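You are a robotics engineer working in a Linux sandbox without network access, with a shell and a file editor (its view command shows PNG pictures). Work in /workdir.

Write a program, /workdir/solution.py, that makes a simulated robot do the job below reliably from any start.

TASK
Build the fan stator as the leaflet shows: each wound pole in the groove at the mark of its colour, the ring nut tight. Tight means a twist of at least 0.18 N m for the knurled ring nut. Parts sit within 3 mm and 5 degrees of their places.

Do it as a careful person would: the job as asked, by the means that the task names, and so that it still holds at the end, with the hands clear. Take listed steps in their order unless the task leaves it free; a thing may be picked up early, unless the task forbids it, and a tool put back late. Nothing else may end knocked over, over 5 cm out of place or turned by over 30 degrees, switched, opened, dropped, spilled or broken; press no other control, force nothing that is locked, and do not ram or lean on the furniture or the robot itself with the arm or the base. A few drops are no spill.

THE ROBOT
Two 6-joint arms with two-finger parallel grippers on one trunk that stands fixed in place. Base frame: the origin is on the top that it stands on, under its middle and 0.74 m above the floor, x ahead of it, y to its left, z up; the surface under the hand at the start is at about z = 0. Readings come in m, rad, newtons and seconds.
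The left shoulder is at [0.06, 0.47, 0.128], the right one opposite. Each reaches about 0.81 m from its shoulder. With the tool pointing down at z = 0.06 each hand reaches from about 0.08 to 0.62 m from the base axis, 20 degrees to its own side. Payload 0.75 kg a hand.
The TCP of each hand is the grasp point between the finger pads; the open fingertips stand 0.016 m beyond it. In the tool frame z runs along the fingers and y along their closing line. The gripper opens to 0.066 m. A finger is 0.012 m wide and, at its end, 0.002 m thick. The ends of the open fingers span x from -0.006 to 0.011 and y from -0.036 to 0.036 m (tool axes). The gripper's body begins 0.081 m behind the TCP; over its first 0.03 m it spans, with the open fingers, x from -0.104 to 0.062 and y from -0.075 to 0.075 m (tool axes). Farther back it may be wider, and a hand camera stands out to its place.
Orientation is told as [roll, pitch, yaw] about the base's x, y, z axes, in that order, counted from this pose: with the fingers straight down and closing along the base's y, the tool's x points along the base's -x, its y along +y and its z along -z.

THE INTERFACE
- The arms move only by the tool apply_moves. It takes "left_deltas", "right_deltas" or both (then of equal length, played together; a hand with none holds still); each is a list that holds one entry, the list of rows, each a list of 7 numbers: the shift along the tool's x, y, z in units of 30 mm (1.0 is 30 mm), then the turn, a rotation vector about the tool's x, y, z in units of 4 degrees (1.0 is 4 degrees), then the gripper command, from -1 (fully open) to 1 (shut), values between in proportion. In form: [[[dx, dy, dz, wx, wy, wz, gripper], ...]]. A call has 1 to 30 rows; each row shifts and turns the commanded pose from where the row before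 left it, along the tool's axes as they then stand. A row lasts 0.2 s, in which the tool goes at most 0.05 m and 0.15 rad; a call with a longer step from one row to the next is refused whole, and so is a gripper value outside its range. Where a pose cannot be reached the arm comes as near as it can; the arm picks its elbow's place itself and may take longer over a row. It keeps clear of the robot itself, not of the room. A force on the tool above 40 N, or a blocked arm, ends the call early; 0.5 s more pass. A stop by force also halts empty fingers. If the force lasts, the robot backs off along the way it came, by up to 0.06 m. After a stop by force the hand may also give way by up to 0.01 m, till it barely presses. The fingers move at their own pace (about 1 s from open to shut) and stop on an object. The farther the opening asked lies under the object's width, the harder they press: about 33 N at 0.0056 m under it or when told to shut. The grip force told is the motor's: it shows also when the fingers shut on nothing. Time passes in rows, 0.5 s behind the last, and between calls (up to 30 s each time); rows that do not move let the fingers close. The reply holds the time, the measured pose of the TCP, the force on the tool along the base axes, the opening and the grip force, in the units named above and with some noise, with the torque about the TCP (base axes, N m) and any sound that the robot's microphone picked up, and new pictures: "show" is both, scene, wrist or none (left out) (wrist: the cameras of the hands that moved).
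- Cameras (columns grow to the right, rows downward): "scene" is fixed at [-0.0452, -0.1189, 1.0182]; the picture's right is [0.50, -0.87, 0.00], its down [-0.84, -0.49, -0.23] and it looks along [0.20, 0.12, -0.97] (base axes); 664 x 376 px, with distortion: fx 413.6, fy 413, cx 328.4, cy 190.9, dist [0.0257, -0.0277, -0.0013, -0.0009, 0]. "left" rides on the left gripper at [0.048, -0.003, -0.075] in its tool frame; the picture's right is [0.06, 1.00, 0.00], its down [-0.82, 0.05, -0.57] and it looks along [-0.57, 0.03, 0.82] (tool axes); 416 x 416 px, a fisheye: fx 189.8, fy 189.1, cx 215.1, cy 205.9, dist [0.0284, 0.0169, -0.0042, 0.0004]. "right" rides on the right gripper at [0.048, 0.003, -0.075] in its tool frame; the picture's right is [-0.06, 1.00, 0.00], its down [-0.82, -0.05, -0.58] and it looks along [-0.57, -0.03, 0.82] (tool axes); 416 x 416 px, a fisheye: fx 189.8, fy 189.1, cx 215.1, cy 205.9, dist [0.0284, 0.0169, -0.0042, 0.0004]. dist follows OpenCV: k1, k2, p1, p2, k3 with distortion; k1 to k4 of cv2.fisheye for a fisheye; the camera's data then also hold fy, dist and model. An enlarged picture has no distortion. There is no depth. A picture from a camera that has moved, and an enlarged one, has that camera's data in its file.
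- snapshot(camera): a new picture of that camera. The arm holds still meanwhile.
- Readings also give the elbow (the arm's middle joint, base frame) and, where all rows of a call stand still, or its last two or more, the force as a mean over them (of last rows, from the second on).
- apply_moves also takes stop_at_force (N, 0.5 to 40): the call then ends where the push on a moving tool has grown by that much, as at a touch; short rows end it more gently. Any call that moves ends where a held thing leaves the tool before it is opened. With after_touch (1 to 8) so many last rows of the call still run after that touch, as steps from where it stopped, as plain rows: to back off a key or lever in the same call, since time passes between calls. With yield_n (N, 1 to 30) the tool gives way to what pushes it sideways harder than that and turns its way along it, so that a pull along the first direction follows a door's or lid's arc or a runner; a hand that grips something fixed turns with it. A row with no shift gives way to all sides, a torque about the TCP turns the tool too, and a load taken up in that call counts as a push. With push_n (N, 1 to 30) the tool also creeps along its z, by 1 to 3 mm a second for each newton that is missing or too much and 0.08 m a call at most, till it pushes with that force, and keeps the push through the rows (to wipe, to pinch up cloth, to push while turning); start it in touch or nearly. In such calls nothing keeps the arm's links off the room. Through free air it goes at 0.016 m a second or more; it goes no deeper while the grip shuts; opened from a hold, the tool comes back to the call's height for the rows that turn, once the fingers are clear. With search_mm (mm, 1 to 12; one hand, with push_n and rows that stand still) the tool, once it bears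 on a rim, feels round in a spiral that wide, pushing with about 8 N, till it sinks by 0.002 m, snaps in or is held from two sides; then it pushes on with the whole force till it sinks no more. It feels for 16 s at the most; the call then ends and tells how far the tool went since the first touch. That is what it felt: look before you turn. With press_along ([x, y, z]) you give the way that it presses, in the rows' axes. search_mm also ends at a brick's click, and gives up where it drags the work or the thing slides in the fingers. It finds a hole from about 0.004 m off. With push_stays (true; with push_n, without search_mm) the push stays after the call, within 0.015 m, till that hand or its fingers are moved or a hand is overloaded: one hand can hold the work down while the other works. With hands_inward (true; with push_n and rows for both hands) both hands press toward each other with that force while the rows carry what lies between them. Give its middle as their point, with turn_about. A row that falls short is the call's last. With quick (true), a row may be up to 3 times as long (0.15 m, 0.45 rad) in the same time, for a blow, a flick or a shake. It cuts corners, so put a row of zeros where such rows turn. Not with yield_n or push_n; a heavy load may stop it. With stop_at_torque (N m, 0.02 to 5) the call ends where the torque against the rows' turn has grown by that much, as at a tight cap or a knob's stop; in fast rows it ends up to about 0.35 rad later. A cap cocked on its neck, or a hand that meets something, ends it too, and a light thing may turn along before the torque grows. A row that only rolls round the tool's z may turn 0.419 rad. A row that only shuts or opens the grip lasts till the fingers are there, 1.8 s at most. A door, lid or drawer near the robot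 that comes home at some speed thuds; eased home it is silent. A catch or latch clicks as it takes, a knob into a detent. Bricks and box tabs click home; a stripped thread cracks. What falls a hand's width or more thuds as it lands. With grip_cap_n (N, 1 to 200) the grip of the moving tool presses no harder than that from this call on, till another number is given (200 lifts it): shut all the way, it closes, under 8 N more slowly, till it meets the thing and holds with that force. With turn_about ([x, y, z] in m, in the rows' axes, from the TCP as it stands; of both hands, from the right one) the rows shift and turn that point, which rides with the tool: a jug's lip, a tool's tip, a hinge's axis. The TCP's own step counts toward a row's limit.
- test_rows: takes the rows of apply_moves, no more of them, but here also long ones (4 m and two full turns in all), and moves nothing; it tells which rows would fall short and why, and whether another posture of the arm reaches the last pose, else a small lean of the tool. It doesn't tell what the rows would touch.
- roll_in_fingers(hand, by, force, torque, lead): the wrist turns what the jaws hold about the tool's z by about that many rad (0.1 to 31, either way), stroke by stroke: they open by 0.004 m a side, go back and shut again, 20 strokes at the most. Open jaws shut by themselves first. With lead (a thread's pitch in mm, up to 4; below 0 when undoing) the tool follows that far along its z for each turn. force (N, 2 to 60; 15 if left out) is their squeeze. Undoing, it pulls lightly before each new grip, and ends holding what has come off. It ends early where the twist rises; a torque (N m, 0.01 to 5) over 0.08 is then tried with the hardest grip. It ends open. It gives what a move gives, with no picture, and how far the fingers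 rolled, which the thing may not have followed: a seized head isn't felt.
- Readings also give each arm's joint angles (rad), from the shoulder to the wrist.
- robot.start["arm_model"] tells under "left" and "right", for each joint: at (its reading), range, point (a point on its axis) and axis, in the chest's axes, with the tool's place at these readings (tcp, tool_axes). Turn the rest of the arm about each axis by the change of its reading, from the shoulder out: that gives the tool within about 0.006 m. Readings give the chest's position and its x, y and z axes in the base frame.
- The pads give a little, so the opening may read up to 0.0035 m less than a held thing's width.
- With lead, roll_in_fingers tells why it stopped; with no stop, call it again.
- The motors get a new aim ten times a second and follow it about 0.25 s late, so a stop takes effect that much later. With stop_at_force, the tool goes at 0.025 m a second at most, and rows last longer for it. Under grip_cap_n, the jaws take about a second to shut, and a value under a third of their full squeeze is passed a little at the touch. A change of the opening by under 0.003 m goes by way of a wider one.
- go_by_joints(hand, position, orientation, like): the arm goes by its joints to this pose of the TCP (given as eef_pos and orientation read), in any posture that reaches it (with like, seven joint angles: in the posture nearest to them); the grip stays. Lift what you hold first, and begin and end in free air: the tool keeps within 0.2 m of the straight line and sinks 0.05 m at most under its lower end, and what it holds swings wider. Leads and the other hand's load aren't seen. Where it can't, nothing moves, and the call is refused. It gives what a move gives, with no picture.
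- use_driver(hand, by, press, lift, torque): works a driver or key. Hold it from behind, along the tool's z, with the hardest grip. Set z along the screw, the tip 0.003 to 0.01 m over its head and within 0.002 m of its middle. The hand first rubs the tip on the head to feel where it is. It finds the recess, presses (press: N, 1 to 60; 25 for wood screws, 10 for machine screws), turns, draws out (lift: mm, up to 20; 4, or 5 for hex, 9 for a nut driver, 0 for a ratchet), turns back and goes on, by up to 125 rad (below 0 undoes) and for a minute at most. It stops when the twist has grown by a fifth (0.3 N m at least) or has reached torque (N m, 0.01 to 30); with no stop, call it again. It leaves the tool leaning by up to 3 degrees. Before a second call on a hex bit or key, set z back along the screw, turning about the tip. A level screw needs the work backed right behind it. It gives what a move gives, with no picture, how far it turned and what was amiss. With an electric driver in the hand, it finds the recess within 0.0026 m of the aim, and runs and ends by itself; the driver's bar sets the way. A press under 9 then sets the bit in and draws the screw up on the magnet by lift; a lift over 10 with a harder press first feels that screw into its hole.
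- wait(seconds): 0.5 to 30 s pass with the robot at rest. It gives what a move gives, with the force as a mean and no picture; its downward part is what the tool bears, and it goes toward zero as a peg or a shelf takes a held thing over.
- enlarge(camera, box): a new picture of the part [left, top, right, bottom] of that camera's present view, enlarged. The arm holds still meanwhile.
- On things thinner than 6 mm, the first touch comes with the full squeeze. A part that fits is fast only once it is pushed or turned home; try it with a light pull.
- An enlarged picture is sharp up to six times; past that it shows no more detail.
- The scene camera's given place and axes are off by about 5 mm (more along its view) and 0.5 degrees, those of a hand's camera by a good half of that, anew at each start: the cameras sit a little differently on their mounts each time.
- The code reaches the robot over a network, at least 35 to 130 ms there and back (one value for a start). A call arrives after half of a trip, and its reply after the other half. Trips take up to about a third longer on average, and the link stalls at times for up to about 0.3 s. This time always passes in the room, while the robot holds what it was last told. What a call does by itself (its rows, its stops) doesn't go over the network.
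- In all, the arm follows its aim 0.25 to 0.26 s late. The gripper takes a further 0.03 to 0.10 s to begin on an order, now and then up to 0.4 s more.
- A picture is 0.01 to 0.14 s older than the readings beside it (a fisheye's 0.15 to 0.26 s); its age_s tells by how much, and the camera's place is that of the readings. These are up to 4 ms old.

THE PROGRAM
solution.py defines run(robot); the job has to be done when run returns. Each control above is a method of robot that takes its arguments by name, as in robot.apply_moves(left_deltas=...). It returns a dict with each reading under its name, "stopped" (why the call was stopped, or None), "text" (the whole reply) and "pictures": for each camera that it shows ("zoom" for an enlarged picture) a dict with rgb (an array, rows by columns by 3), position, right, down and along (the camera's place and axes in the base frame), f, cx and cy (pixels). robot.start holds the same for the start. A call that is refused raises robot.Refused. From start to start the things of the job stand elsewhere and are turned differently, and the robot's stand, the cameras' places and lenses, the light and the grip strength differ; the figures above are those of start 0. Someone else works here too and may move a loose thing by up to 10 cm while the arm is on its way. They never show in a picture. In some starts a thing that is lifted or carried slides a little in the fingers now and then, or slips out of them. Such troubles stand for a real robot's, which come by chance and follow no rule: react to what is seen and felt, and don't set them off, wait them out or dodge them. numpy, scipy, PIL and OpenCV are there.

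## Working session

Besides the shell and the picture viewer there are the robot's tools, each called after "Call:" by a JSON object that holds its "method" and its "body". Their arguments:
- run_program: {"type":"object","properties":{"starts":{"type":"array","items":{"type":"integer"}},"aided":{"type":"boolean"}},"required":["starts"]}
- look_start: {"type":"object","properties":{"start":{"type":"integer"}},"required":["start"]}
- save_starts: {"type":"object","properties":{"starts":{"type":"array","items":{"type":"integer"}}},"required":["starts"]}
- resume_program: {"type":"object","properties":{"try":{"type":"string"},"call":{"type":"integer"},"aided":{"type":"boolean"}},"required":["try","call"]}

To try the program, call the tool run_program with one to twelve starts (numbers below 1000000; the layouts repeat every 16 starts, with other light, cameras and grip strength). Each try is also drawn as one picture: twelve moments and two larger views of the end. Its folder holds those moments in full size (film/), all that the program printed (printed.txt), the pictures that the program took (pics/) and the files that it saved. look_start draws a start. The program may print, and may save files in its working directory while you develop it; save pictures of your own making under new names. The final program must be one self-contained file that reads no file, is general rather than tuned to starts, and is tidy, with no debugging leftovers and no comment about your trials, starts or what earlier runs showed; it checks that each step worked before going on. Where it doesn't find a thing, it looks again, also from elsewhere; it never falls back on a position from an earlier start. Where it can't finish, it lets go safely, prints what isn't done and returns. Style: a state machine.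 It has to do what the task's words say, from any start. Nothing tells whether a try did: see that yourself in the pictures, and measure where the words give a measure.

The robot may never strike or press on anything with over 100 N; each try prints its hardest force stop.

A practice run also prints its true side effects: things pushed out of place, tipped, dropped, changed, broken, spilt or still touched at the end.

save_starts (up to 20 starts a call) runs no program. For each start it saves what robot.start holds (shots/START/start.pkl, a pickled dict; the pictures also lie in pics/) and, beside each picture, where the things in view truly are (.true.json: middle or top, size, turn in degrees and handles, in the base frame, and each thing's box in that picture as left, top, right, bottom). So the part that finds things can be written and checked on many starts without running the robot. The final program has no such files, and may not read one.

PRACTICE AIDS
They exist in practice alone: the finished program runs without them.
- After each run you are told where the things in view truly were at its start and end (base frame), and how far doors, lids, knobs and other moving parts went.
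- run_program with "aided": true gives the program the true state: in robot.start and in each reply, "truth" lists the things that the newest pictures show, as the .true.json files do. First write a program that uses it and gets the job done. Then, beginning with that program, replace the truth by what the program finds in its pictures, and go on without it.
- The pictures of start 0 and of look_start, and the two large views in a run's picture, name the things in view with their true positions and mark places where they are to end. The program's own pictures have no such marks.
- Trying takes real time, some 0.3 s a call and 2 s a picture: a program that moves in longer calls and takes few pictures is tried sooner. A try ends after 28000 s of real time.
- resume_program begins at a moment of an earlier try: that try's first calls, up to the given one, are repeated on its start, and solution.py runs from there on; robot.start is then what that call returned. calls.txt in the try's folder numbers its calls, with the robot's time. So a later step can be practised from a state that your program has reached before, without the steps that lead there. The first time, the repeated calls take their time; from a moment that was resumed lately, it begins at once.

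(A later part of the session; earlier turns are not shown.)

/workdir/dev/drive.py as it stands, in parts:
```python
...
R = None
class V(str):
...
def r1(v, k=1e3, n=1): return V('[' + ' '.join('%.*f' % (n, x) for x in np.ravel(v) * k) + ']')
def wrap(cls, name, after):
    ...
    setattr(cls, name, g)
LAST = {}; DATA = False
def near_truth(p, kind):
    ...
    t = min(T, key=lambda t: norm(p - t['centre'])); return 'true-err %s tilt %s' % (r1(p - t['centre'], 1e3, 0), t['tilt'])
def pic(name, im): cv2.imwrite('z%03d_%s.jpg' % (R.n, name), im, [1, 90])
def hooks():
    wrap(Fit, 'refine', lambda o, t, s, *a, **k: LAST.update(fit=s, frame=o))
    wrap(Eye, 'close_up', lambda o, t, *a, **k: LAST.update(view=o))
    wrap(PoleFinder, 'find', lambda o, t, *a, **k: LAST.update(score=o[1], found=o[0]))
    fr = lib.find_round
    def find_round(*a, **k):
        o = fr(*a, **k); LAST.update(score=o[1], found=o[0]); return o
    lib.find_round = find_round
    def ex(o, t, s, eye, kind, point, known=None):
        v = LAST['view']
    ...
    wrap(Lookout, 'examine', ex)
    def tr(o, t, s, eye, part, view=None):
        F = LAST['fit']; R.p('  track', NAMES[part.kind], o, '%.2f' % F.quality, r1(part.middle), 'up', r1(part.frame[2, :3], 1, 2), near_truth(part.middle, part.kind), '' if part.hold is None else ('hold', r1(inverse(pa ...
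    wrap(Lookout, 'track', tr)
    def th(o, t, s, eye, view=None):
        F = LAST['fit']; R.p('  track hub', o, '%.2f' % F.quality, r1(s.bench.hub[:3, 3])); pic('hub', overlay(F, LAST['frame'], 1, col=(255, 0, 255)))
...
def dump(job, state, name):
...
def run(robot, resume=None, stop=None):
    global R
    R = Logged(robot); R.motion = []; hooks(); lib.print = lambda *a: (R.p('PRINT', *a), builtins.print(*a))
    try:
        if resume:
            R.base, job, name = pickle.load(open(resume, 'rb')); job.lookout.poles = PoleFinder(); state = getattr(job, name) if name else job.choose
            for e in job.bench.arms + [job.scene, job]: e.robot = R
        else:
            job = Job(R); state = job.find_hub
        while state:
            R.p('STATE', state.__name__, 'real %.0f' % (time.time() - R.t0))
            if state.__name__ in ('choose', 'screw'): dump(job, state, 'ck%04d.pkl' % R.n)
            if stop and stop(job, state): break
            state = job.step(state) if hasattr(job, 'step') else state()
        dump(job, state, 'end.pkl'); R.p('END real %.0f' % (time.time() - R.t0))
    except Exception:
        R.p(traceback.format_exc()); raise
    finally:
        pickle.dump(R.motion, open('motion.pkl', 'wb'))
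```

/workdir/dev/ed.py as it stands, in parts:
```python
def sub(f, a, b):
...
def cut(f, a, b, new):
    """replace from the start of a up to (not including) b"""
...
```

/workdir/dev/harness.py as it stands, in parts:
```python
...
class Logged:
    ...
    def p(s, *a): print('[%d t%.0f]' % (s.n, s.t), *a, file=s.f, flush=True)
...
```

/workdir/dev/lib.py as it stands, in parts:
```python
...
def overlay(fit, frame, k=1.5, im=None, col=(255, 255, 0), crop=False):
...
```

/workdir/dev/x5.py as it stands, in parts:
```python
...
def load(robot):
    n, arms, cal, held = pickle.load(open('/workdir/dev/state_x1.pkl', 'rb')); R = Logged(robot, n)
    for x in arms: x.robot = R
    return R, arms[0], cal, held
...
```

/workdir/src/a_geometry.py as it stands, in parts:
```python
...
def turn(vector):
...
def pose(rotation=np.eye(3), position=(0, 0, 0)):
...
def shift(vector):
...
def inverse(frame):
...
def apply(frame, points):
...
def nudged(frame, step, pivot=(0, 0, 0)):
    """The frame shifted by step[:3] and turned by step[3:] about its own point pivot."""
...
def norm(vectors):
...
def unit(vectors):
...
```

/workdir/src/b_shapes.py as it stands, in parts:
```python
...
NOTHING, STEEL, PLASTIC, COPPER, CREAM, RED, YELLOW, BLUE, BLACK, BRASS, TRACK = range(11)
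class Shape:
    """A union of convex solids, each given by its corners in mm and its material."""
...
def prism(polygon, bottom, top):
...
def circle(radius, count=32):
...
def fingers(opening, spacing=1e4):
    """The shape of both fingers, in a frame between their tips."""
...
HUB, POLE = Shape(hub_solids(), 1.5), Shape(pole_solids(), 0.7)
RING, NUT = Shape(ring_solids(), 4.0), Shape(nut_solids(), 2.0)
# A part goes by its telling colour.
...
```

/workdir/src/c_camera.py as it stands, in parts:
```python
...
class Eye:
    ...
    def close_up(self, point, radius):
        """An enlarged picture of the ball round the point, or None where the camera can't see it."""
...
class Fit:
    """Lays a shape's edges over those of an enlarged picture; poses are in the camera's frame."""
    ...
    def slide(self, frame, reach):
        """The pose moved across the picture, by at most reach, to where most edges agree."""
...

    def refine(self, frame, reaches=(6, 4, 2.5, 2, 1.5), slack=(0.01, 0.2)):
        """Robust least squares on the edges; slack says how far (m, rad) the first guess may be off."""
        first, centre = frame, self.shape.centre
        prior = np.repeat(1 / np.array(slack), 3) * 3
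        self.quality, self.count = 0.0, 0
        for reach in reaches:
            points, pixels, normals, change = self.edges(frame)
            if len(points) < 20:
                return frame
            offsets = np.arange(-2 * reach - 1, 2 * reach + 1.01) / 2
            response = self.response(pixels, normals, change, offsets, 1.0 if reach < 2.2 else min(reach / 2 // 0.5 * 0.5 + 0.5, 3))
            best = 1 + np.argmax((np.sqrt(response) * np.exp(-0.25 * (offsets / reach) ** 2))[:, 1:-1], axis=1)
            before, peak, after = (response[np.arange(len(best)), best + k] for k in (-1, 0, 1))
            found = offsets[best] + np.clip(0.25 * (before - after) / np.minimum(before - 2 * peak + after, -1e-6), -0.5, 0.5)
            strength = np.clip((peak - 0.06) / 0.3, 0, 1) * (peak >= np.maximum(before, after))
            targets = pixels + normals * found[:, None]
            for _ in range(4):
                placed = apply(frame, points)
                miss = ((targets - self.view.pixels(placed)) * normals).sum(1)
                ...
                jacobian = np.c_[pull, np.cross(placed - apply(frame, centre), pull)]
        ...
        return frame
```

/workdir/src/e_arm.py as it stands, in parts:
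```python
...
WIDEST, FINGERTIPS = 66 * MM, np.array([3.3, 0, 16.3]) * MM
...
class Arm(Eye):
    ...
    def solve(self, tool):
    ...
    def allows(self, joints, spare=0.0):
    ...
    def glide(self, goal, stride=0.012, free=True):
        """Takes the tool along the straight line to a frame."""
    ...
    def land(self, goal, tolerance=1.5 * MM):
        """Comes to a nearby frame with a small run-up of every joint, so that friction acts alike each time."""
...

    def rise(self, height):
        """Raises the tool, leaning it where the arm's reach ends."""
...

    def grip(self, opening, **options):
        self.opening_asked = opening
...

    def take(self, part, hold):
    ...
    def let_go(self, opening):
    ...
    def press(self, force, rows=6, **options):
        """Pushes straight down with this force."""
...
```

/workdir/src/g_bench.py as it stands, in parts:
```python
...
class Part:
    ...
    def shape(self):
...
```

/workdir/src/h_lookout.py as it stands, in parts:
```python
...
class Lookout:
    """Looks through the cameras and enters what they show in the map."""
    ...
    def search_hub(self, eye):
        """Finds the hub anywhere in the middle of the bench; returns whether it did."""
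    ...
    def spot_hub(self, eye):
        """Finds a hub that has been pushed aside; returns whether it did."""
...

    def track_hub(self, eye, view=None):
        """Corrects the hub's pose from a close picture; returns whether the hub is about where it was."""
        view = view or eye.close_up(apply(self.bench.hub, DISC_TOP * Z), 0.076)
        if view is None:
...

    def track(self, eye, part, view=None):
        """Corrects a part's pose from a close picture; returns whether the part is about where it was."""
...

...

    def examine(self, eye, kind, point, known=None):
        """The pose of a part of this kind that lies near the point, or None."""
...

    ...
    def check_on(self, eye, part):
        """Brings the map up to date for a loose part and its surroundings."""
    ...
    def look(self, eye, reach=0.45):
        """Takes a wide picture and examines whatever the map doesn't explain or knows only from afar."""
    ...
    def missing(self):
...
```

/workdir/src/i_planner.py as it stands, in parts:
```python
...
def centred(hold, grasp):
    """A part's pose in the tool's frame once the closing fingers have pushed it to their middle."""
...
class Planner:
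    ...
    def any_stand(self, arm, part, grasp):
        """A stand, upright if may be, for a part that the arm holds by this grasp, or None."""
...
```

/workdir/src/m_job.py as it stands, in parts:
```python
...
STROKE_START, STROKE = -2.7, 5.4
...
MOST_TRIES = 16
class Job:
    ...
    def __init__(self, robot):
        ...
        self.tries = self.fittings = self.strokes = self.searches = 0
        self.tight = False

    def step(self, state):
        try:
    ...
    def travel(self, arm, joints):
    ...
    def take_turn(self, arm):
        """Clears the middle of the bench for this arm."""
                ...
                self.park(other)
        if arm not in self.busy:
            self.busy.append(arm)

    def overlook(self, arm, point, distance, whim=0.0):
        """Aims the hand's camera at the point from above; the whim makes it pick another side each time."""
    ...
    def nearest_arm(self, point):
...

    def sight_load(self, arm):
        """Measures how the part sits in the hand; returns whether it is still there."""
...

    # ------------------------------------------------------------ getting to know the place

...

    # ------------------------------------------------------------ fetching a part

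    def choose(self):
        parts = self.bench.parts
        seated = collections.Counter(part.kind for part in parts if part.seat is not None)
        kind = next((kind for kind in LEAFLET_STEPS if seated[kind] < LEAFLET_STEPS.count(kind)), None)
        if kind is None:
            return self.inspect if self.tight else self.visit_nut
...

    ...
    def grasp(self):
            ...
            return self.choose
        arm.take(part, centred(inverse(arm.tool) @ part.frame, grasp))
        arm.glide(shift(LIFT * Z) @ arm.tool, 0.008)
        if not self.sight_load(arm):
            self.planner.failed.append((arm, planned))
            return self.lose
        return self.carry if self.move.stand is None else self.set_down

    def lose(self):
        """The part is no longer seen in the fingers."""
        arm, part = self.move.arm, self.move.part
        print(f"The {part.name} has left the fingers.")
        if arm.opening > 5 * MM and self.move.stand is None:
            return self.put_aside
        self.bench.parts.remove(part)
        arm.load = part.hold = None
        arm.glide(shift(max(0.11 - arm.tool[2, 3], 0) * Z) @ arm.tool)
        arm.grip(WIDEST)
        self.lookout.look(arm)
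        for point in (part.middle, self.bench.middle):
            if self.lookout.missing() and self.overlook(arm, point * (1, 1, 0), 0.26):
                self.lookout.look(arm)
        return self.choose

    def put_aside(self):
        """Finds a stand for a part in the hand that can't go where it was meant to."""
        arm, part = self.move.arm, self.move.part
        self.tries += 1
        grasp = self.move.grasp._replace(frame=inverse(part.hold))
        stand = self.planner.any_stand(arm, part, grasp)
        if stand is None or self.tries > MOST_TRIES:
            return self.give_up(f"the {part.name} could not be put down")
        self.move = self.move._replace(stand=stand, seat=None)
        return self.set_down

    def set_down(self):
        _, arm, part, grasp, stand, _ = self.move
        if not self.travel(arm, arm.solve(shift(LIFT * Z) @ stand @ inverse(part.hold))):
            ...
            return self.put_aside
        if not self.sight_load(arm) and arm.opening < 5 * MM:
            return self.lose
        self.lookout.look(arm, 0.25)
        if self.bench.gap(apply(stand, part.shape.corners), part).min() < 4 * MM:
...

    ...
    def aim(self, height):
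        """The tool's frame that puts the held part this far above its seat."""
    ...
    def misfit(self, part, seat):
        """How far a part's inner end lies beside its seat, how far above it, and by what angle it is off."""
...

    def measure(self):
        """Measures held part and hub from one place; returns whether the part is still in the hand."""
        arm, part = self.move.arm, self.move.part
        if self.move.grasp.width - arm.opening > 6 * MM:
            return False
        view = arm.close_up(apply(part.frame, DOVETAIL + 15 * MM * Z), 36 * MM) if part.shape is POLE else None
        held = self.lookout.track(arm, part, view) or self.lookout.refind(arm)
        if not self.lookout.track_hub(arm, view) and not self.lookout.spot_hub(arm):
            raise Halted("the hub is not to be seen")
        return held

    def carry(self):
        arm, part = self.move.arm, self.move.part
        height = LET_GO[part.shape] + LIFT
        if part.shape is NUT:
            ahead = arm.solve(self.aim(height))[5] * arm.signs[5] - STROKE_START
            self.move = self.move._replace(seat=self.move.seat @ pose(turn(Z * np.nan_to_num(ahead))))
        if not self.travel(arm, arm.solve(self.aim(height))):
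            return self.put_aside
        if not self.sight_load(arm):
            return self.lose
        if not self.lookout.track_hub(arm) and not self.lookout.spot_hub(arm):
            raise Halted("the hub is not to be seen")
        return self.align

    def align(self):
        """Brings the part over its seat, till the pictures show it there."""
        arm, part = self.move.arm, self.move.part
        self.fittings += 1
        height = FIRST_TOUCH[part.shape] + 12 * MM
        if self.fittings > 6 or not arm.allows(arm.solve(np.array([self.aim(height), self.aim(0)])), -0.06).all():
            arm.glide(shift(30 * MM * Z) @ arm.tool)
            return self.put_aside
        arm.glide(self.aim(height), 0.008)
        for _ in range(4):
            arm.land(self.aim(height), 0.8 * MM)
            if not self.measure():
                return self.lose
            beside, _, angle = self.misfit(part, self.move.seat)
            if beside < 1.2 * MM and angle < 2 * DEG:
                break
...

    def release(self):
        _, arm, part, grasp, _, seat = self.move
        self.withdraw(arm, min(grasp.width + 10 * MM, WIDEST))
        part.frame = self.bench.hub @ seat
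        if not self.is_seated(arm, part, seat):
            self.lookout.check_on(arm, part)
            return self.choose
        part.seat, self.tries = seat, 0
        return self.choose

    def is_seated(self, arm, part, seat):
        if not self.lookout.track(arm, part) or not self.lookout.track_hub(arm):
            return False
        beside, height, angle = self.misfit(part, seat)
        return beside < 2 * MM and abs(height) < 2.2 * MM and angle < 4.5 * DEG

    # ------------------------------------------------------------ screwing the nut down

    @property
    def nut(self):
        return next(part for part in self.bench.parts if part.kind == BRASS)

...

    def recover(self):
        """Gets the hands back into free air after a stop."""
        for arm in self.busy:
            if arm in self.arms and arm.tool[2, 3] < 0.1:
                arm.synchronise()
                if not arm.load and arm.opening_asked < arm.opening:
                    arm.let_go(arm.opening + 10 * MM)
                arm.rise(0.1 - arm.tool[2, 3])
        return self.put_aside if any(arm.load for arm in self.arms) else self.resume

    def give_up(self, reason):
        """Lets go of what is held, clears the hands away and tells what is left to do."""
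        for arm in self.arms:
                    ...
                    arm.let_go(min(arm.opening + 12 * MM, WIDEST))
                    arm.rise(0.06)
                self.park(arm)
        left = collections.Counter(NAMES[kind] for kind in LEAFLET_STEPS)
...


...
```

```bash
cd /workdir; ls runs/026_start6 | grep -v "^z\|^ex\|^ck" ; ls runs/026_start6/pics | wc -l; ls runs/026_start6/pics | sed -n '200,210p'; du -sh runs; df -h . | tail -1; sed -n 260,275p runs/026_start6/calls.txt | cut -c1-200; grep -n "" runs/026_start5/log.txt | sed -n '48,110p' | grep -v "examine" | cut -c1-190
```

```text
calls.txt
end.pkl
film
film.png
log.txt
motion.pkl
pics
printed.txt
solution.py
700
136_zoom.png
139_zoom.json
139_zoom.png
140_zoom.json
140_zoom.png
146_zoom.json
146_zoom.png
150_zoom.json
150_zoom.png
154_zoom.json
154_zoom.png
2.5G	runs
/dev/vda        252G  4.0G   78G   5% /
260 374.7 s apply_moves
261 377.1 s apply_moves
262 377.2 s enlarge
263 383.0 s apply_moves
264 383.1 s enlarge
265 383.4 s enlarge
266 385.2 s apply_moves
267 387.4 s apply_moves
268 389.6 s apply_moves
269 391.8 s apply_moves
270 391.8 s enlarge
271 392.1 s enlarge
272 394.6 s apply_moves
273 396.8 s apply_moves
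274 398.9 s apply_moves
275 399.0 s enlarge
48:[81 t150]   track red pole True 0.46 [293.3 341.1 92.3] up [0.01 0.00 1.00] true-err [-2 2 0] tilt 0 ('hold', [47.4 -0.1 31.0], [0.01 0.00 -1.00])
49:[81 t150] STATE carry real 103
50:[83 t155]   track red pole True 0.43 [290.2 125.7 99.3] up [-0.02 -0.00 1.00] true-err [-1 2 -1] tilt 1 ('hold', [46.8 -0.2 31.9], [0.03 0.00 -1.00])
51:[84 t155]   track hub True 0.70 [269.8 91.6 0.1]
52:[84 t155] STATE align real 107
53:[88 t162]   track red pole True 0.37 [289.3 126.3 74.3] up [0.01 0.00 1.00] true-err [-1 1 0] tilt 1 ('hold', [47.1 -0.2 30.5], [0.03 -0.00 -1.00])
54:[88 t162]   track hub True 0.80 [269.4 91.2 -0.2]
55:[88 t162]   MISFIT 0.6 33.8 0.5 [0.9 0.2] [0.2 -0.4 -0.3]
56:[88 t162] STATE lower real 112
57:[90 t165]   play left {'push_n': 3.5} [] tool [293.2 131.8 61.2] op 0.0112 T -0.07
58:[92 t166]   track red pole True 0.28 [289.4 125.2 53.8] up [0.02 0.01 1.00] true-err [-1 1 1] tilt 0 ('hold', [47.3 -0.1 29.5], [0.00 -0.00 -1.00])
59:[92 t166]   track hub True 0.74 [269.7 91.1 -0.1]
60:[92 t166]   MISFIT 0.3 13.0 1.2 [0.2 -0.2] [0.3 -1.1 -0.2]
61:[94 t170]   play left {'push_n': 6} [] tool [293.3 132.5 51.4] op 0.0112 T -0.08
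62:[96 t170]   track red pole False 0.24 [289.4 125.7 44.4] up [-0.01 -0.01 1.00] true-err [-1 2 1] tilt 2 ('hold', [47.3 -0.1 29.5], [0.00 -0.00 -1.00])
63:[97 t170]   track red pole True 0.34 [289.5 126.3 45.3] up [0.15 -0.00 0.99] true-err [-1 2 2] tilt 2 ('hold', [47.6 -0.4 27.4], [-0.16 -0.02 -0.99])
64:[97 t170]   track hub True 0.71 [269.7 91.3 -0.2]
65:[97 t170]   MISFIT 3.1 2.6 8.5 [3.5 -0.1] [-0.2 -8.5 0.6]
66:[98 t173] STATE align real 122
67:[101 t177]   track red pole True 0.39 [290.0 125.7 72.4] up [-0.09 -0.03 1.00] true-err [-1 2 1] tilt 10 ('hold', [47.6 -0.3 28.3], [-0.07 0.02 -1.00])
68:[101 t177]   track hub True 0.78 [269.6 91.7 -0.1]
69:[101 t177]   MISFIT 2.1 33.5 5.5 [-1.2 -1.3] [-1.8 5.1 -0.5]
70:[103 t180]   track red pole True 0.34 [288.7 126.5 72.3] up [-0.06 0.01 1.00] true-err [-0 2 1] tilt 5 ('hold', [47.4 -0.3 29.2], [-0.01 0.00 -1.00])
71:[103 t180]   track hub True 0.79 [269.6 91.5 -0.1]
72:[103 t180]   MISFIT 1.3 32.9 3.7 [-0.7 0.8] [0.4 3.6 0.2]
73:[106 t185]   track red pole True 0.37 [289.5 126.6 72.1] up [-0.03 0.01 1.00] true-err [-1 2 1] tilt 1 ('hold', [47.2 -0.1 30.0], [0.03 -0.01 -1.00])
74:[106 t185]   track hub True 0.80 [269.3 91.4 -0.1]
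75:[106 t185]   MISFIT 0.2 32.1 1.7 [0.5 0.1] [0.5 1.5 -0.5]
76:[106 t185] STATE lower real 131
77:[108 t189]   play left {'push_n': 3.5} [] tool [292.9 131.7 60.9] op 0.0112 T 0.03
78:[110 t190]   track red pole True 0.30 [289.0 125.2 53.4] up [0.03 -0.00 1.00] true-err [-1 1 1] tilt 0 ('hold', [47.3 -0.1 29.5], [0.00 -0.01 -1.00])
79:[110 t190]   track hub True 0.74 [269.5 91.3 -0.2]
80:[110 t190]   MISFIT 0.5 12.6 1.4 [-0.0 -0.2] [-0.0 -1.4 -0.2]
81:[112 t193]   play left {'push_n': 6} [] tool [293.3 132.4 51.7] op 0.0112 T -0.07
82:[114 t194]   track red pole True 0.33 [289.1 125.3 45.7] up [0.01 -0.03 1.00] true-err [-1 1 3] tilt 2 ('hold', [47.8 -0.3 28.1], [-0.01 0.01 -1.00])
83:[114 t194]   track hub True 0.68 [269.7 91.3 -0.2]
84:[114 t194]   MISFIT 0.8 5.2 1.7 [-0.2 -0.5] [-1.6 -0.5 0.1]
85:[116 t198]   play left {'push_n': 6} [] tool [293.9 132.1 48.8] op 0.0112 T -0.15
86:[118 t198]   track red pole True 0.30 [289.1 124.7 44.9] up [0.00 0.00 1.00] true-err [-1 1 4] tilt 2 ('hold', [48.4 -0.4 26.4], [-0.01 0.01 -1.00])
87:[118 t198]   track hub True 0.72 [269.5 91.4 -0.2]
88:[118 t198]   MISFIT 1.4 4.5 0.7 [-0.9 -0.4] [-0.0 0.0 -0.7]
89:[120 t202]   play left {'push_n': 6} [] tool [293.6 132.8 48.9] op 0.0112 T -0.02
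90:[122 t205] STATE align real 147
91:[125 t208]   track red pole True 0.37 [290.0 126.6 69.8] up [-0.02 0.02 1.00] true-err [-1 2 1] tilt 1 ('hold', [47.2 -0.1 29.7], [0.02 -0.01 -1.00])
92:[125 t208]   track hub True 0.77 [269.7 91.3 -0.3]
93:[125 t208]   MISFIT 0.4 29.9 1.9 [0.7 0.2] [1.1 1.4 -0.4]
94:[125 t208] STATE lower real 150
95:[127 t211]   play left {'push_n': 3.5} [] tool [292.9 132.7 58.7] op 0.0112 T 0.03
96:[129 t212]   track red pole True 0.29 [288.6 125.9 52.4] up [0.03 -0.01 1.00] true-err [-1 1 1] tilt 0 ('hold', [47.7 -0.3 28.5], [-0.02 0.00 -1.00])
97:[129 t212]   track hub True 0.72 [269.5 91.3 -0.2]
98:[129 t212]   MISFIT 0.2 11.5 2.0 [0.5 0.2] [-0.6 -1.9 0.3]
99:[131 t216]   play left {'push_n': 6} [] tool [293.5 132.5 48.7] op 0.0112 T -0.07
100:[133 t217]   track red pole True 0.30 [289.0 125.0 44.7] up [0.00 -0.01 1.00] true-err [-1 1 4] tilt 2 ('hold', [48.3 -0.3 26.5], [-0.03 0.01 -1.00])
101:[133 t217]   track hub True 0.70 [269.6 91.4 -0.2]
102:[133 t217]   MISFIT 1.3 4.4 0.8 [-0.7 -0.6] [-0.8 0.0 0.1]
103:[135 t220]   play left {'push_n': 6} [] tool [293.8 132.5 48.6] op 0.0112 T -0.16
104:[137 t221]   track red pole True 0.32 [289.3 125.2 44.4] up [0.02 -0.01 1.00] true-err [-1 1 3] tilt 2 ('hold', [48.1 -0.3 26.8], [-0.05 0.01 -1.00])
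105:[137 t221]   track hub True 0.71 [269.6 91.2 -0.3]
106:[137 t221]   MISFIT 0.4 3.8 1.4 [0.2 -0.3] [-0.5 -1.0 -0.7]
107:[139 t224]   play left {'push_n': 6} [] tool [293.8 133.2 48.9] op 0.0112 T -0.05
108:[141 t227] STATE align real 165
109:[144 t231]   track red pole True 0.29 [289.0 126.1 69.5] up [-0.08 0.03 1.00] true-err [-1 1 1] tilt 4 ('hold', [47.2 -0.2 29.8], [0.03 -0.01 -1.00])
110:[144 t231]   track hub True 0.78 [269.7 91.5 -0.3]
```

```bash
cd /workdir; ls runs/026_start6/pics | grep -n "^26[0-9]_\|^27[0-9]_" | head -20; cat runs/026_start6/pics/263_zoom.json | head -c 900; echo; cat dev/off.py; cat src/d_finders.py | head -90
```

```text
273:268_zoom.json
274:268_zoom.png
275:273_zoom.json
276:273_zoom.png
277:277_zoom.json
278:277_zoom.png

from lib import *
import lib
def load(path):
    n, job, name = pickle.load(open(path, 'rb')); return job
def why(bench, arm, q, opening=WIDEST, but=None, floor=0.):
    upper, fore, tcp = arm.links(q); tool = tcp @ shift(arm.tips); local, room = hand_points(opening); hand = apply(tool, local)
    elbow = arm.shoulder + upper @ UPPER_ARM
    pts = np.vstack([hand, arm.shoulder + ELBOW_POINTS @ upper.T, elbow + np.linspace(0.06, 0.26, 5)[:, None] * fore[:, 2]]); room = np.r_[room, np.full(len(ELBOW_POINTS), 8 * MM), np.full(5, .022)]
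    names = {id(v): k for k, v in vars(lib).items() if isinstance(v, Shape)}
    out = [(names[id(s)], s.gap(apply(inverse(f), pts)) - room) for s, f in bench.obstacles(but)] + [('floor', bench.floor_gap(pts - floor * Z) - room)]
    out += [('ownfore', rod_gap(np.where((local[:,2:]>-.17),hand,9), elbow, elbow + .22 * fore[:, 2], .022)), ('ownupper', rod_gap(hand, arm.shoulder, elbow, .045))]
    out = sorted((round(g.min() * 1e3, 1), n, tuple((local[g.argmin()] * 1e3).round().astype(int).tolist()) if g.argmin() < len(local) else 'arm') for n, g in out)[:2]
    return round(bench.clearance(arm, q[None], opening, but, floor=floor)[0] * 1e3, 1), [(float(a), b, c) for a, b, c in out]
# ---------------------------------------------------------------- finding parts in a close picture

# Which way is up, in its own frame, for a pole that stands, lies on a side or lies on its shoe.
POLE_RESTS = unit(np.array([(0, 0, 1), (0.31, 0.95, 0), (0.31, -0.95, 0), (-1, 0, 0)]))


def raster(count, cell):
    steps = (np.arange(count) - (count - 1) / 2) * cell
    return np.stack(np.meshgrid(steps, steps, [0.0]), -1)[:, :, 0]


class PoleFinder:
    """Gives a pole's whole pose: outlines from all sides make the guesses, edges refine them."""
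    CELLS, CELL, PLAY, DISTANCE = 30, 2 * MM, 4, 0.15

    def __init__(self, count=260):
        height = 1 - (2 * np.arange(count) + 1) / count
        around = np.arange(count) * np.pi * (3 - 5 ** 0.5)
        self.sights = [facing(np.sqrt(1 - h * h) * heading(a) + h * Z) for h, a in zip(height, around)]
        rays = unit(raster(self.CELLS, self.CELL).reshape(-1, 3) + self.DISTANCE * Z)
        outlines = []
        for sight in self.sights:
            seen = POLE.material_of(POLE.cast(POLE.centre - self.DISTANCE * sight[:, 2], rays @ sight.T)[1])
            for material in (PLASTIC, COPPER):
                mask = (seen == material).astype(np.float32).reshape(self.CELLS, -1)
                outlines.append(cv2.GaussianBlur(mask, (0, 0), 0.5))
        self.outlines = np.array(outlines).reshape(count, -1)

    def guesses(self, view, shares, point):
        """Likely poses, in the camera's frame, of the pole whose middle is near the point."""
        plastic, copper = (cv2.GaussianBlur(s, (0, 0), 0.35 * self.CELL * view.focus[0] / point[2]) for s in shares)
        gains = cv2.merge([2.0 * plastic - 0.8 + 0.2 * copper, 1.6 * copper - 0.7 + 0.2 * plastic])
        grid = raster(self.CELLS + 2 * self.PLAY, self.CELL)
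        turns = [facing(point) @ turn(Z * a) for a in np.arange(0, 360, 12) * DEG]
        scores = []
        for axes in turns:
            patch = sample(gains, view.pixels(point + grid @ axes.T))
            windows = np.lib.stride_tricks.sliding_window_view(patch, (self.CELLS, self.CELLS), (0, 1))
            scores.append(self.outlines @ windows.reshape(-1, self.outlines.shape[1]).T)
        scores = np.array(scores)
        best, place = scores.max(2), scores.argmax(2)
        rotations = np.einsum("aij,bkj->abik", np.array(turns), np.array(self.sights))
        up = np.einsum("i,abij->abj", view.frame[2, :3], rotations)
        choices = [(np.where(up @ rest > np.cos(16 * DEG), best, -1e9).argmax(), rest) for rest in POLE_RESTS]
        free = np.where(up[..., 2] > -0.4, best, -1e9).ravel()
        for _ in range(4):
            index = free.argmax()
            choices.append((index, up.reshape(-1, 3)[index]))
            free[np.einsum("abij,ij->ab", rotations, rotations.reshape(-1, 3, 3)[index]).ravel() > 2.8] = -1e9
        frames = []
        for index, upward in choices:
            a, b = np.unravel_index(index, best.shape)
            if best[a, b] > 0.6 * best.max():
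                row, column = np.array(divmod(place[a, b], 2 * self.PLAY + 1)) - self.PLAY
                middle = point + turns[a] @ np.array([column, row, 0]) * self.CELL
                frames.append(pose(rotations[a, b] @ swing(upward, up[a, b]), middle) @ shift(-POLE.centre))
        return frames

    @staticmethod
    def agreement(view, shares, frame):
        """How well the plastic and the copper of a pole at this pose cover those of the picture, 0 to 1."""
        middle = apply(frame, POLE.centre)
        points = middle + raster(56, 1.05 * MM).reshape(-1, 3) @ facing(middle).T
        solid = POLE.cast(inverse(frame)[:3, 3], unit(points) @ frame[:3, :3])[1]
        near = cv2.dilate((solid >= 0).astype(np.uint8).reshape(56, 56), np.ones((7, 7))).ravel() > 0
        pixels = view.pixels(points)
        common = either = 0
        for material, share in zip((PLASTIC, COPPER), shares):
            drawn = (POLE.material_of(solid) == material)[near & view.inside(pixels)]
            shown = sample(share, pixels[None])[0][near & view.inside(pixels)]
            common, either = common + (drawn * shown).sum(), either + np.maximum(drawn, shown).sum()
        return common / max(either, 1)

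    def find(self, view, colour, point, known=None):
        """The pose in the base frame, and its score, of the pole of this colour near the point."""
        shares, fit = (view.share(colour), view.share(COPPER)), Fit(view, POLE, colour)
        to_camera = inverse(view.frame)
        middle = apply(to_camera, point)
        for radius in (36 * MM, 28 * MM):
            grid = middle + raster(40, radius / 20).reshape(-1, 3) @ facing(middle).T
            weight = sample(shares[0] + 0.5 * shares[1], view.pixels(grid)[None])[0] * (norm(grid - middle) < radius)
            if weight.sum() < 20:
                return None, 0.0
            middle = weight @ grid / weight.sum()
        frames = self.guesses(view, shares, middle)
        if known is not None:
            frames.append(fit.slide(to_camera @ known, 5 * MM))
        scale = view.focus[0] / middle[2] * MM
        found = []
        for frame in frames:cat: runs/026_start6/pics/263_zoom.json: No such file or directory
```

```bash
cd /workdir; cat dev/ed.py; sed -n 90,163p src/d_finders.py; cat > /tmp/e1.py <<'EOF'
import sys; sys.path.insert(0, '/workdir/dev')
from ed import *
sub('src/c_camera.py', '''    def refine(self, frame, reaches=(6, 4, 2.5, 2, 1.5), slack=(0.01, 0.2)):
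        """Robust least squares on the edges; slack says how far (m, rad) the first guess may be off."""
        first, centre = frame, self.shape.centre
''', '''    def refine(self, frame, reaches=(6, 4, 2.5, 2, 1.5), slack=(0.01, 0.2), pivot=None):
        """Robust least squares on the edges; slack says how far (m, rad) the first guess may be off at the pivot."""
        first, centre = frame, self.shape.centre if pivot is None else pivot
''')
cut('src/h_lookout.py', '    def track(self, eye', '    def examine(', '''    def part_fit(self, eye, part):
        """A fit for a close picture of the part, and the reaches that narrow it down; None where it's out of sight."""
        view = eye.close_up(part.middle, part.shape.radius + 7 * MM)
        if view is None:
            return None, None
        screens = self.screens(eye, part.middle, part)
        if part.shape is POLE:
            screens.append((HUB_CORE, inverse(view.frame) @ self.bench.hub))
        scale = view.focus[0] / norm(part.middle - view.frame[:3, 3]) * MM
        return Fit(view, part.shape, part.kind, screens), np.maximum(np.array([2, 1.5, 1.1, 0.8, 0.55, 0.4, 0.35]) * scale, 1.5)

    def track(self, eye, part, slack=(0.01, 0.2)):
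        """Corrects a part's pose from a close picture; returns whether the part is about where it was."""
        fit, reaches = self.part_fit(eye, part)
        if fit is None:
            return False
        frame = fit.refine(fit.slide(inverse(eye.camera) @ part.frame, 6 * MM), reaches, slack)
        if fit.quality > 0.25:
            part.frame = eye.camera @ frame
        return fit.quality > 0.25

    def track_load(self, arm, doubt=0.2 * MM):
        """Measures how the part sits in the fingers; returns whether it showed there.

        It counts as unmoved, but for the doubt, unless it fits clearly better when pivoted or slid between the pads.
        """
        part = arm.load
        fit, reaches = self.part_fit(arm, part)
        tool, pads = inverse(arm.camera) @ arm.tool, apply(inverse(part.hold), -3 * MM * Z)
        frame = tool @ part.hold
        found = [(fit.refine(frame, reaches[1:], (doubt, doubt / 0.05), pads), fit.quality)]
        found.append((fit.refine(fit.slide(frame, 6 * MM), reaches, (0.004, 0.2), pads), 0.8 * fit.quality))
        if max(score for _, score in found) < 0.33:
            for angle in (-8, 8, -17, 17, -28, 28, -42, 42):
                pivoted = nudged(frame, np.r_[0, 0, 0, tool[:3, 1] * angle * DEG], pads)
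                found.append((fit.refine(fit.slide(pivoted, 3 * MM), reaches, (0.002, 0.2), pads), 0.75 * fit.quality))
        frame, score = max(found, key=lambda pair: pair[1])
        if score > 0.2:
            part.hold = inverse(tool) @ frame
            part.frame = arm.tool @ part.hold
        return score > 0.2

''')
sub('src/b_shapes.py', '''RING, NUT = Shape''', '''HUB_CORE = Shape([(prism(circle(26.3, 18), 18, 42.5), STEEL)], 1e4)
RING, NUT = Shape''')
EOF
python /tmp/e1.py
```

```text
def sub(f, a, b):
    f='/workdir/'+f; s=open(f).read(); assert s.count(a)==1, (f,a,s.count(a)); open(f,'w').write(s.replace(a,b))
def cut(f, a, b, new):
    """replace from the start of a up to (not including) b"""
    f='/workdir/'+f; s=open(f).read(); assert s.count(a)==1, (f,a,s.count(a)); i=s.index(a); j=s.index(b,i+1) if b else len(s); open(f,'w').write(s[:i]+new+s[j:])
        for frame in frames:
            frame = fit.refine(frame, np.maximum(np.array([3, 2.2, 1.6, 1.2, 0.9, 0.7, 0.5, 0.4]) * scale, 1.5))
            placed = view.frame @ frame
            lowest = apply(placed, POLE.corners)[:, 2].min()
            resting = (POLE_RESTS @ placed[2, :3]).max() > np.cos(6 * DEG)
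            score = self.agreement(view, shares, frame) + 0.5 * fit.quality + 0.02 * resting
            found.append((score - 10 * max(0, -lowest - 6 * MM), len(found), placed))
        return max(found)[::-2] if found else (None, 0.0)


def find_round(view, shape, point, known=None):
    """The pose in the base frame, and its score, of the ring or the nut near the point."""
    fit, to_camera = Fit(view, shape), inverse(view.frame)
    scale = view.focus[0] / apply(to_camera, point)[2] * MM
    leans = [np.zeros(3)] + [heading(a) * 30 * DEG for a in np.arange(6) * 60 * DEG]
    if shape is NUT:
        leans += [heading(a) * 80 * DEG for a in np.arange(8) * 45 * DEG]
    guesses = [pose(turn(lean), point) @ shift(-shape.centre) for lean in leans] + ([] if known is None else [known])
    brass = cv2.dilate(view.share(BRASS) * np.float32(norm(view.chroma) < 0.21), np.ones((3, 3)))
    found = []
    for guess in guesses:
        frame = fit.slide(fit.slide(to_camera @ guess, 16 * MM), 3 * MM)
        frame = fit.refine(frame, np.maximum(np.array([1.6, 1.2, 0.9, 0.7, 0.5, 0.4]) * scale, 1.5), (0.01, 0.3))
        score = fit.quality
        if shape is NUT:
            score *= np.clip(2 * sample(brass, view.pixels(apply(frame, NUT.points))[None]).mean() - 0.4, 0, 1)
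        found.append((score, len(found), view.frame @ frame))
    return max(found)[::-2]


MARK_PLACES = np.array([heading(PITCH * k) * MARK_RADIUS + Z * DISC_TOP for k in range(GROOVES)])


def blobs(mask, least):
    _, _, stats, middles = cv2.connectedComponentsWithStats(mask.astype(np.uint8))
    return middles[1:][stats[1:, cv2.CC_STAT_AREA] >= least]


def guess_hub(view, around):
    """The rough pose in the base frame at which a ring of coloured marks shows best."""
    cell = 2 * MM
    grid = raster(300, cell) + (around[0], around[1], DISC_TOP)
    pixels = view.project(grid)
    visible = view.inside(pixels) & (apply(inverse(view.frame), grid)[..., 2] > 0)
    shares = [sample(view.share(colour), pixels) * np.float32(visible) for colour in MARKS]
    spots = [cv2.blur(cv2.dilate(s, np.ones((5, 5))), (3, 3)) - 2 * cv2.blur(s, (17, 17)) for s in shares]
    found = []
    for yaw in np.arange(0, 120, 4) * DEG:
        steps = np.round(MARK_PLACES @ turn(Z * yaw).T / cell).astype(int)
        score = sum(np.roll(spots[k % 3], (-y, -x), (0, 1)) for k, (x, y, _) in enumerate(steps))
        found.append((score.max(), yaw, *grid.reshape(-1, 3)[score.argmax(), :2]))
    _, yaw, x, y = max(found)
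    return pose(turn(Z * yaw), (x, y, 0))


def hub_by_marks(view, frame):
    """The hub's pose in the camera's frame, from a rough one and its coloured marks; None if too few show."""
    expected = view.pixels(apply(frame, MARK_PLACES))
    scale = view.focus[0] / frame[2, 3] * MM
    spots = [np.vstack([blobs(view.share(colour) > 0.5, 25 * scale ** 2), [(1e4, 1e4)]]) for colour in MARKS]
    best, matches = 0, []
    for move in (spot - expected[k] for k in range(GROOVES) for spot in spots[k % 3][:-1]):
        gaps = [norm(spots[k % 3] - expected[k] - move) / scale for k in range(GROOVES)]
        score = sum(max(0, 11 - gap.min()) for gap in gaps)
        if score > best and norm(move) < 60 * scale:
            best, matches = score, [(k, spots[k % 3][gap.argmin()]) for k, gap in enumerate(gaps) if gap.min() < 11]
    if len(matches) < 5:
        return None
    numbers, pixels = map(np.array, zip(*matches))

    def misses(step):
        return np.r_[(view.pixels(apply(nudged(frame, step), MARK_PLACES[numbers])) - pixels).ravel(), step * np.repeat([30, 8], 3)]

    return nudged(frame, least_squares(misses, np.zeros(6), loss="soft_l1", x_scale=0.01).x)
```

```bash
cd /workdir; cat > /tmp/e2.py <<'EOF'
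import sys; sys.path.insert(0, '/workdir/dev')
from ed import *
f = 'src/m_job.py'
cut(f, '    def sight_load(self', '    # ------------------------------------------------------------ getting to know', '''    def sight_load(self, doubt=0.2 * MM):
        """Measures how the part sits in the hand; returns whether it is there and held as it was taken."""
        arm = self.move.arm
        return self.move.grasp.width - arm.opening < 6 * MM and self.lookout.track_load(arm, doubt)

''')
cut(f, '''        arm.take(part, centred(''', '    def set_down(self)', '''        arm.take(part, centred(inverse(arm.tool) @ part.frame, grasp))
        arm.glide(shift(LIFT * Z) @ arm.tool, 0.008)
        if not self.sight_load(1.5 * MM):
            self.planner.failed.append((arm, planned))
            return self.put_aside
        return self.carry if self.move.stand is None else self.set_down

    def lose(self):
        """Looks for a part that has slipped out of the fingers."""
        _, arm, part, grasp, _, _ = self.move
        print(f"The {part.name} has slipped out of the fingers.")
        self.bench.parts.remove(part)
        arm.let_go(grasp.opening)
        arm.rise_to(0.11)
        arm.grip(WIDEST)
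        self.lookout.look(arm)
        for point in (part.middle, self.bench.middle):
            if self.lookout.missing() and self.overlook(arm, point * (1, 1, 0), 0.26):
                self.lookout.look(arm)
        return self.choose

    def put_aside(self):
        """Lifts a part that can't go where it was meant to, and finds a stand for it."""
        arm, part = self.move.arm, self.move.part
        if arm.opening < 1 * MM:
            return self.lose
        self.tries += 1
        arm.rise_to(arm.tool[2, 3] + SHAFT_TOP + 5 * MM - apply(part.frame, part.shape.corners)[:, 2].min())
        self.sight_load()
        stand = self.planner.any_stand(arm, part, self.move.grasp._replace(frame=inverse(part.hold)))
        if stand is None or self.tries > MOST_TRIES:
            return self.give_up(f"the {part.name} could not be put down")
        self.move = self.move._replace(stand=stand, seat=None)
        return self.set_down

''')
sub(f, '''        if not self.sight_load(arm) and arm.opening < 5 * MM:
            return self.lose
''', '''        if not self.sight_load() and arm.opening < 1 * MM:
            return self.lose
''')
cut(f, '    def measure(self)', '    def release(self)', '''    def measure(self):
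        """Measures hub and held part from one place; returns whether both are as the move needs them."""
        arm = self.move.arm
        self.hub_lost = not self.lookout.track_hub(arm) and not self.lookout.spot_hub(arm)
        return not self.hub_lost and self.sight_load()

    def carry(self):
        arm, part = self.move.arm, self.move.part
        height = LET_GO[part.shape] + LIFT
        if part.shape is NUT:
            ahead = arm.solve(self.aim(height))[5] * arm.signs[5] - STROKE_START
            self.move = self.move._replace(seat=self.move.seat @ pose(turn(Z * np.nan_to_num(ahead))))
        return self.align if self.travel(arm, arm.solve(self.aim(height))) and self.measure() else self.put_aside

    def align(self):
        """Brings the part over its seat, till the pictures show it there."""
        arm, part = self.move.arm, self.move.part
        self.fittings += 1
        height = FIRST_TOUCH[part.shape] + 12 * MM
        if self.fittings > 4 or not arm.allows(arm.solve(np.array([self.aim(height), self.aim(0)])), -0.06).all():
            return self.put_aside
        if norm((self.aim(height) - arm.tool)[:2, 3]) > 6 * MM:
            arm.rise_to(self.aim(LET_GO[part.shape] + LIFT)[2, 3])
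            arm.glide(self.aim(LET_GO[part.shape] + LIFT))
        arm.glide(self.aim(height), 0.008)
        for _ in range(4):
            if not self.measure():
                return self.put_aside
            beside, _, angle = self.misfit(part, self.move.seat)
            if beside < 1.2 * MM and angle < 2 * DEG:
                break
            arm.land(self.aim(height), 0.8 * MM)
        return self.lower

    def lower(self):
        """Lets the part down till it bears, feels for the opening if need be, and measures how deep it went."""
        arm, part = self.move.arm, self.move.part
        touch, deep = FIRST_TOUCH[part.shape], LET_GO[part.shape] + 2 * MM
        arm.glide(self.aim(touch + 2.5 * MM), 0.004)
        arm.press(3.5, rows=14 if part.shape is POLE else 6)
        for pushes_left in range(3, -1, -1):
            if not self.measure():
                return self.put_aside
            beside, height, angle = self.misfit(part, self.move.seat)
            if height < deep and beside < 1.8 * MM and angle < (3 if part.shape is NUT else 7) * DEG:
                return self.start_nut if part.shape is NUT else self.release
            if part.shape is NUT or beside > 3.5 * MM or angle > 7 * DEG or not pushes_left:
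                break
            if height > touch - 3.5 * MM:
                if pushes_left < 3:
                    break
                arm.press(4, rows=3, search_mm=3)
            elif part.shape is RING:
                arm.glide(shift((LET_GO[RING] - height) * Z) @ arm.tool, 0.004, free=False)
            else:
                arm.press(8 - pushes_left, rows=12)
        arm.rise_to(arm.tool[2, 3] + touch + 12 * MM - height)
        return self.align

''')
sub(f, '''        self.tight = False

    def step''', '''        self.tight = self.hub_lost = False

    def step''')
sub(f, '''    def choose(self):
        parts = self.bench.parts
''', '''    def choose(self):
        if self.hub_lost:
            return self.refind_hub
        parts = self.bench.parts
''')
sub(f, '''    # ------------------------------------------------------------ fetching a part
''', '''    def refind_hub(self):
        """Looks from several sides for a hub stand that is no longer where it was."""
        self.tries += 1
        for whim in range(4):
            if whim == 1:
                self.take_turn(None)
                self.lookout.search_hub(self.scene)
            arm = self.nearest_arm(self.bench.hub[:3, 3])
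            if self.overlook(arm, self.bench.hub[:3, 3], 0.28, whim) and (self.lookout.spot_hub(arm) or
                                                                         self.lookout.search_hub(arm) and self.lookout.spot_hub(arm)):
                self.hub_lost = False
                self.lookout.look(arm)
                return self.choose
        return self.give_up("the hub stand is no longer to be found")

    # ------------------------------------------------------------ fetching a part
''')
sub(f, "        if arm not in self.busy:\n            self.busy.append(arm)", "        if arm and arm not in self.busy:\n            self.busy.append(arm)")
cut(f, '    def is_seated(self', '    # ------------------------------------------------------------ screwing', '''    def is_seated(self, arm, part, seat):
        if not self.lookout.track_hub(arm):
            return False
        part.frame = self.bench.hub @ seat
        if not self.lookout.track(arm, part, (0.002, 0.03)):
            return False
        beside, height, angle = self.misfit(part, seat)
        return beside < 2 * MM and abs(height) < 2.5 * MM and angle < 4.5 * DEG

''')
sub(f, '''        part.frame = self.bench.hub @ seat
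        if not self.is_seated(arm, part, seat):
            self.lookout.check_on(arm, part)
            return self.choose
        part.seat, self.tries = seat, 0
''', '''        if not self.is_seated(arm, part, seat):
            self.lookout.check_on(arm, part)
            return self.choose
        part.frame, part.seat, self.tries = self.bench.hub @ seat, seat, 0
''')
cut(f, '    def recover(self)', '    def give_up(self', '''    def recover(self):
        """Gets the hands back into free air after a stop."""
        for arm in self.busy:
            if arm.load:
                return self.put_aside
            if arm in self.arms and arm.tool[2, 3] < 0.1:
                if arm.opening_asked < arm.opening:
                    arm.let_go(min(arm.opening + 10 * MM, WIDEST))
                arm.rise_to(0.1)
        return self.resume

''')
sub(f, "                    arm.rise(0.06)\n", "                    arm.rise_to(arm.tool[2, 3] + 0.06)\n")
cut('src/e_arm.py', '    def rise(self', '    def grip(self', '''    def rise_to(self, height):
        """Raises the tool straight up, if it is lower, and leans it where the arm's reach ends."""
        start, toward = self.tool, np.cross(Z, unit((self.shoulder - self.tool[:3, 3]) * (1, 1, 0)))
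        if height > start[2, 3]:
            goals = [nudged(start, np.r_[0, 0, height - start[2, 3], toward * lean * DEG]) for lean in (0, 10, -10, 20, -20, 30)]
            self.glide(next((goal for goal in goals if self.allows(self.solve(goal), -0.1)), start), 0.007, free=False)

''')
f = 'src/h_lookout.py'
sub(f, '''    def track_hub(self, eye, view=None):
        """Corrects the hub's pose from a close picture; returns whether the hub is about where it was."""
        view = view or eye.close_up(''', '''    def track_hub(self, eye):
        """Corrects the hub's pose from a close picture; returns whether the hub is about where it was."""
        view = eye.close_up(''')
f = 'dev/drive.py'
cut(f, '    def tr(o, t, s, eye', '    def th(o', '''    def tr(o, t, s, eye, part, slack=None):
        F = LAST['fit']; R.p('  track', NAMES[part.kind], o, '%.2f' % F.quality, r1(part.middle), 'up', r1(part.frame[2, :3], 1, 2), near_truth(part.middle, part.kind)); pic('tr', overlay(F, LAST['frame'], 1))
    wrap(Lookout, 'track', tr)
    tl = Lookout.track_load
    def track_load(s, arm, doubt=.2e-3):
        part = arm.load; before = part.hold.copy(); LAST['qs'] = []; t = time.process_time(); o = tl(s, arm, doubt); F = LAST['fit']; h = inverse(part.hold); t = time.process_time() - t
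        R.p('  load', NAMES[part.kind], o, r1(LAST['qs'], 1, 2), r1(part.middle), 'up', r1(part.frame[2, :3], 1, 2), near_truth(part.middle, part.kind), 'hold', r1(h[:3, 3]), r1(h[:3, 2], 1, 2), 'cpu %.1f' % t if t > 1 else '')
        pic('ld', overlay(F, inverse(arm.camera) @ part.frame, 1))
        if DATA: pickle.dump(dict(view=pack(F.view), kind=part.kind, before=before, after=part.hold, tool=inverse(arm.camera) @ arm.tool, opening=arm.opening, hub=s.bench.hub, others=[(p.kind, p.frame) for p in s.bench.parts if p is not part], truth=getattr(R, 'last_truth', None), state=LAST['state'], doubt=doubt), open('ld%04d.pkl' % R.n, 'wb'))
        return o
    Lookout.track_load = track_load
''')
sub(f, "LAST.update(fit=s, frame=o))", "(LAST.update(fit=s, frame=o), LAST.setdefault('qs', []).append(s.quality)))")
sub(f, "def th(o, t, s, eye, view=None):", "def th(o, t, s, eye):")
sub(f, "def pic(name", "def pack(v): return {k: (x.astype(np.float16) if k == 'rgb' else x) for k, x in vars(v).items() if k not in ('chroma', 'light', 'tint')}\ndef pic(name")
sub(f, "            R.p('STATE',", "            LAST['state'] = state.__name__; R.p('STATE',")
sub(f, "        dump(job, state, 'end.pkl')", "            if R.n - R.base > LIMIT: R.p('LIMIT'); break\n        dump(job, state, 'end.pkl')")
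sub(f, "LAST = {}; DATA = False", "LAST = {}; DATA = False; LIMIT = 900")
EOF
python /tmp/e2.py; grep -n "refind(\|\.rise(\|sight_load" src/*.py; cat solution.py; python -c "
import sys; sys.path.insert(0,'dev'); import drive"
```

```text
src/m_job.py:84:    def sight_load(self, doubt=0.2 * MM):
src/m_job.py:232:        if not self.sight_load(1.5 * MM):
src/m_job.py:258:        self.sight_load()
src/m_job.py:270:        if not self.sight_load() and arm.opening < 1 * MM:
src/m_job.py:301:        return not self.hub_lost and self.sight_load()
import sys; sys.path.insert(0, '/workdir/dev')
import drive
drive.DATA = True
def run(robot): drive.run(robot)
```

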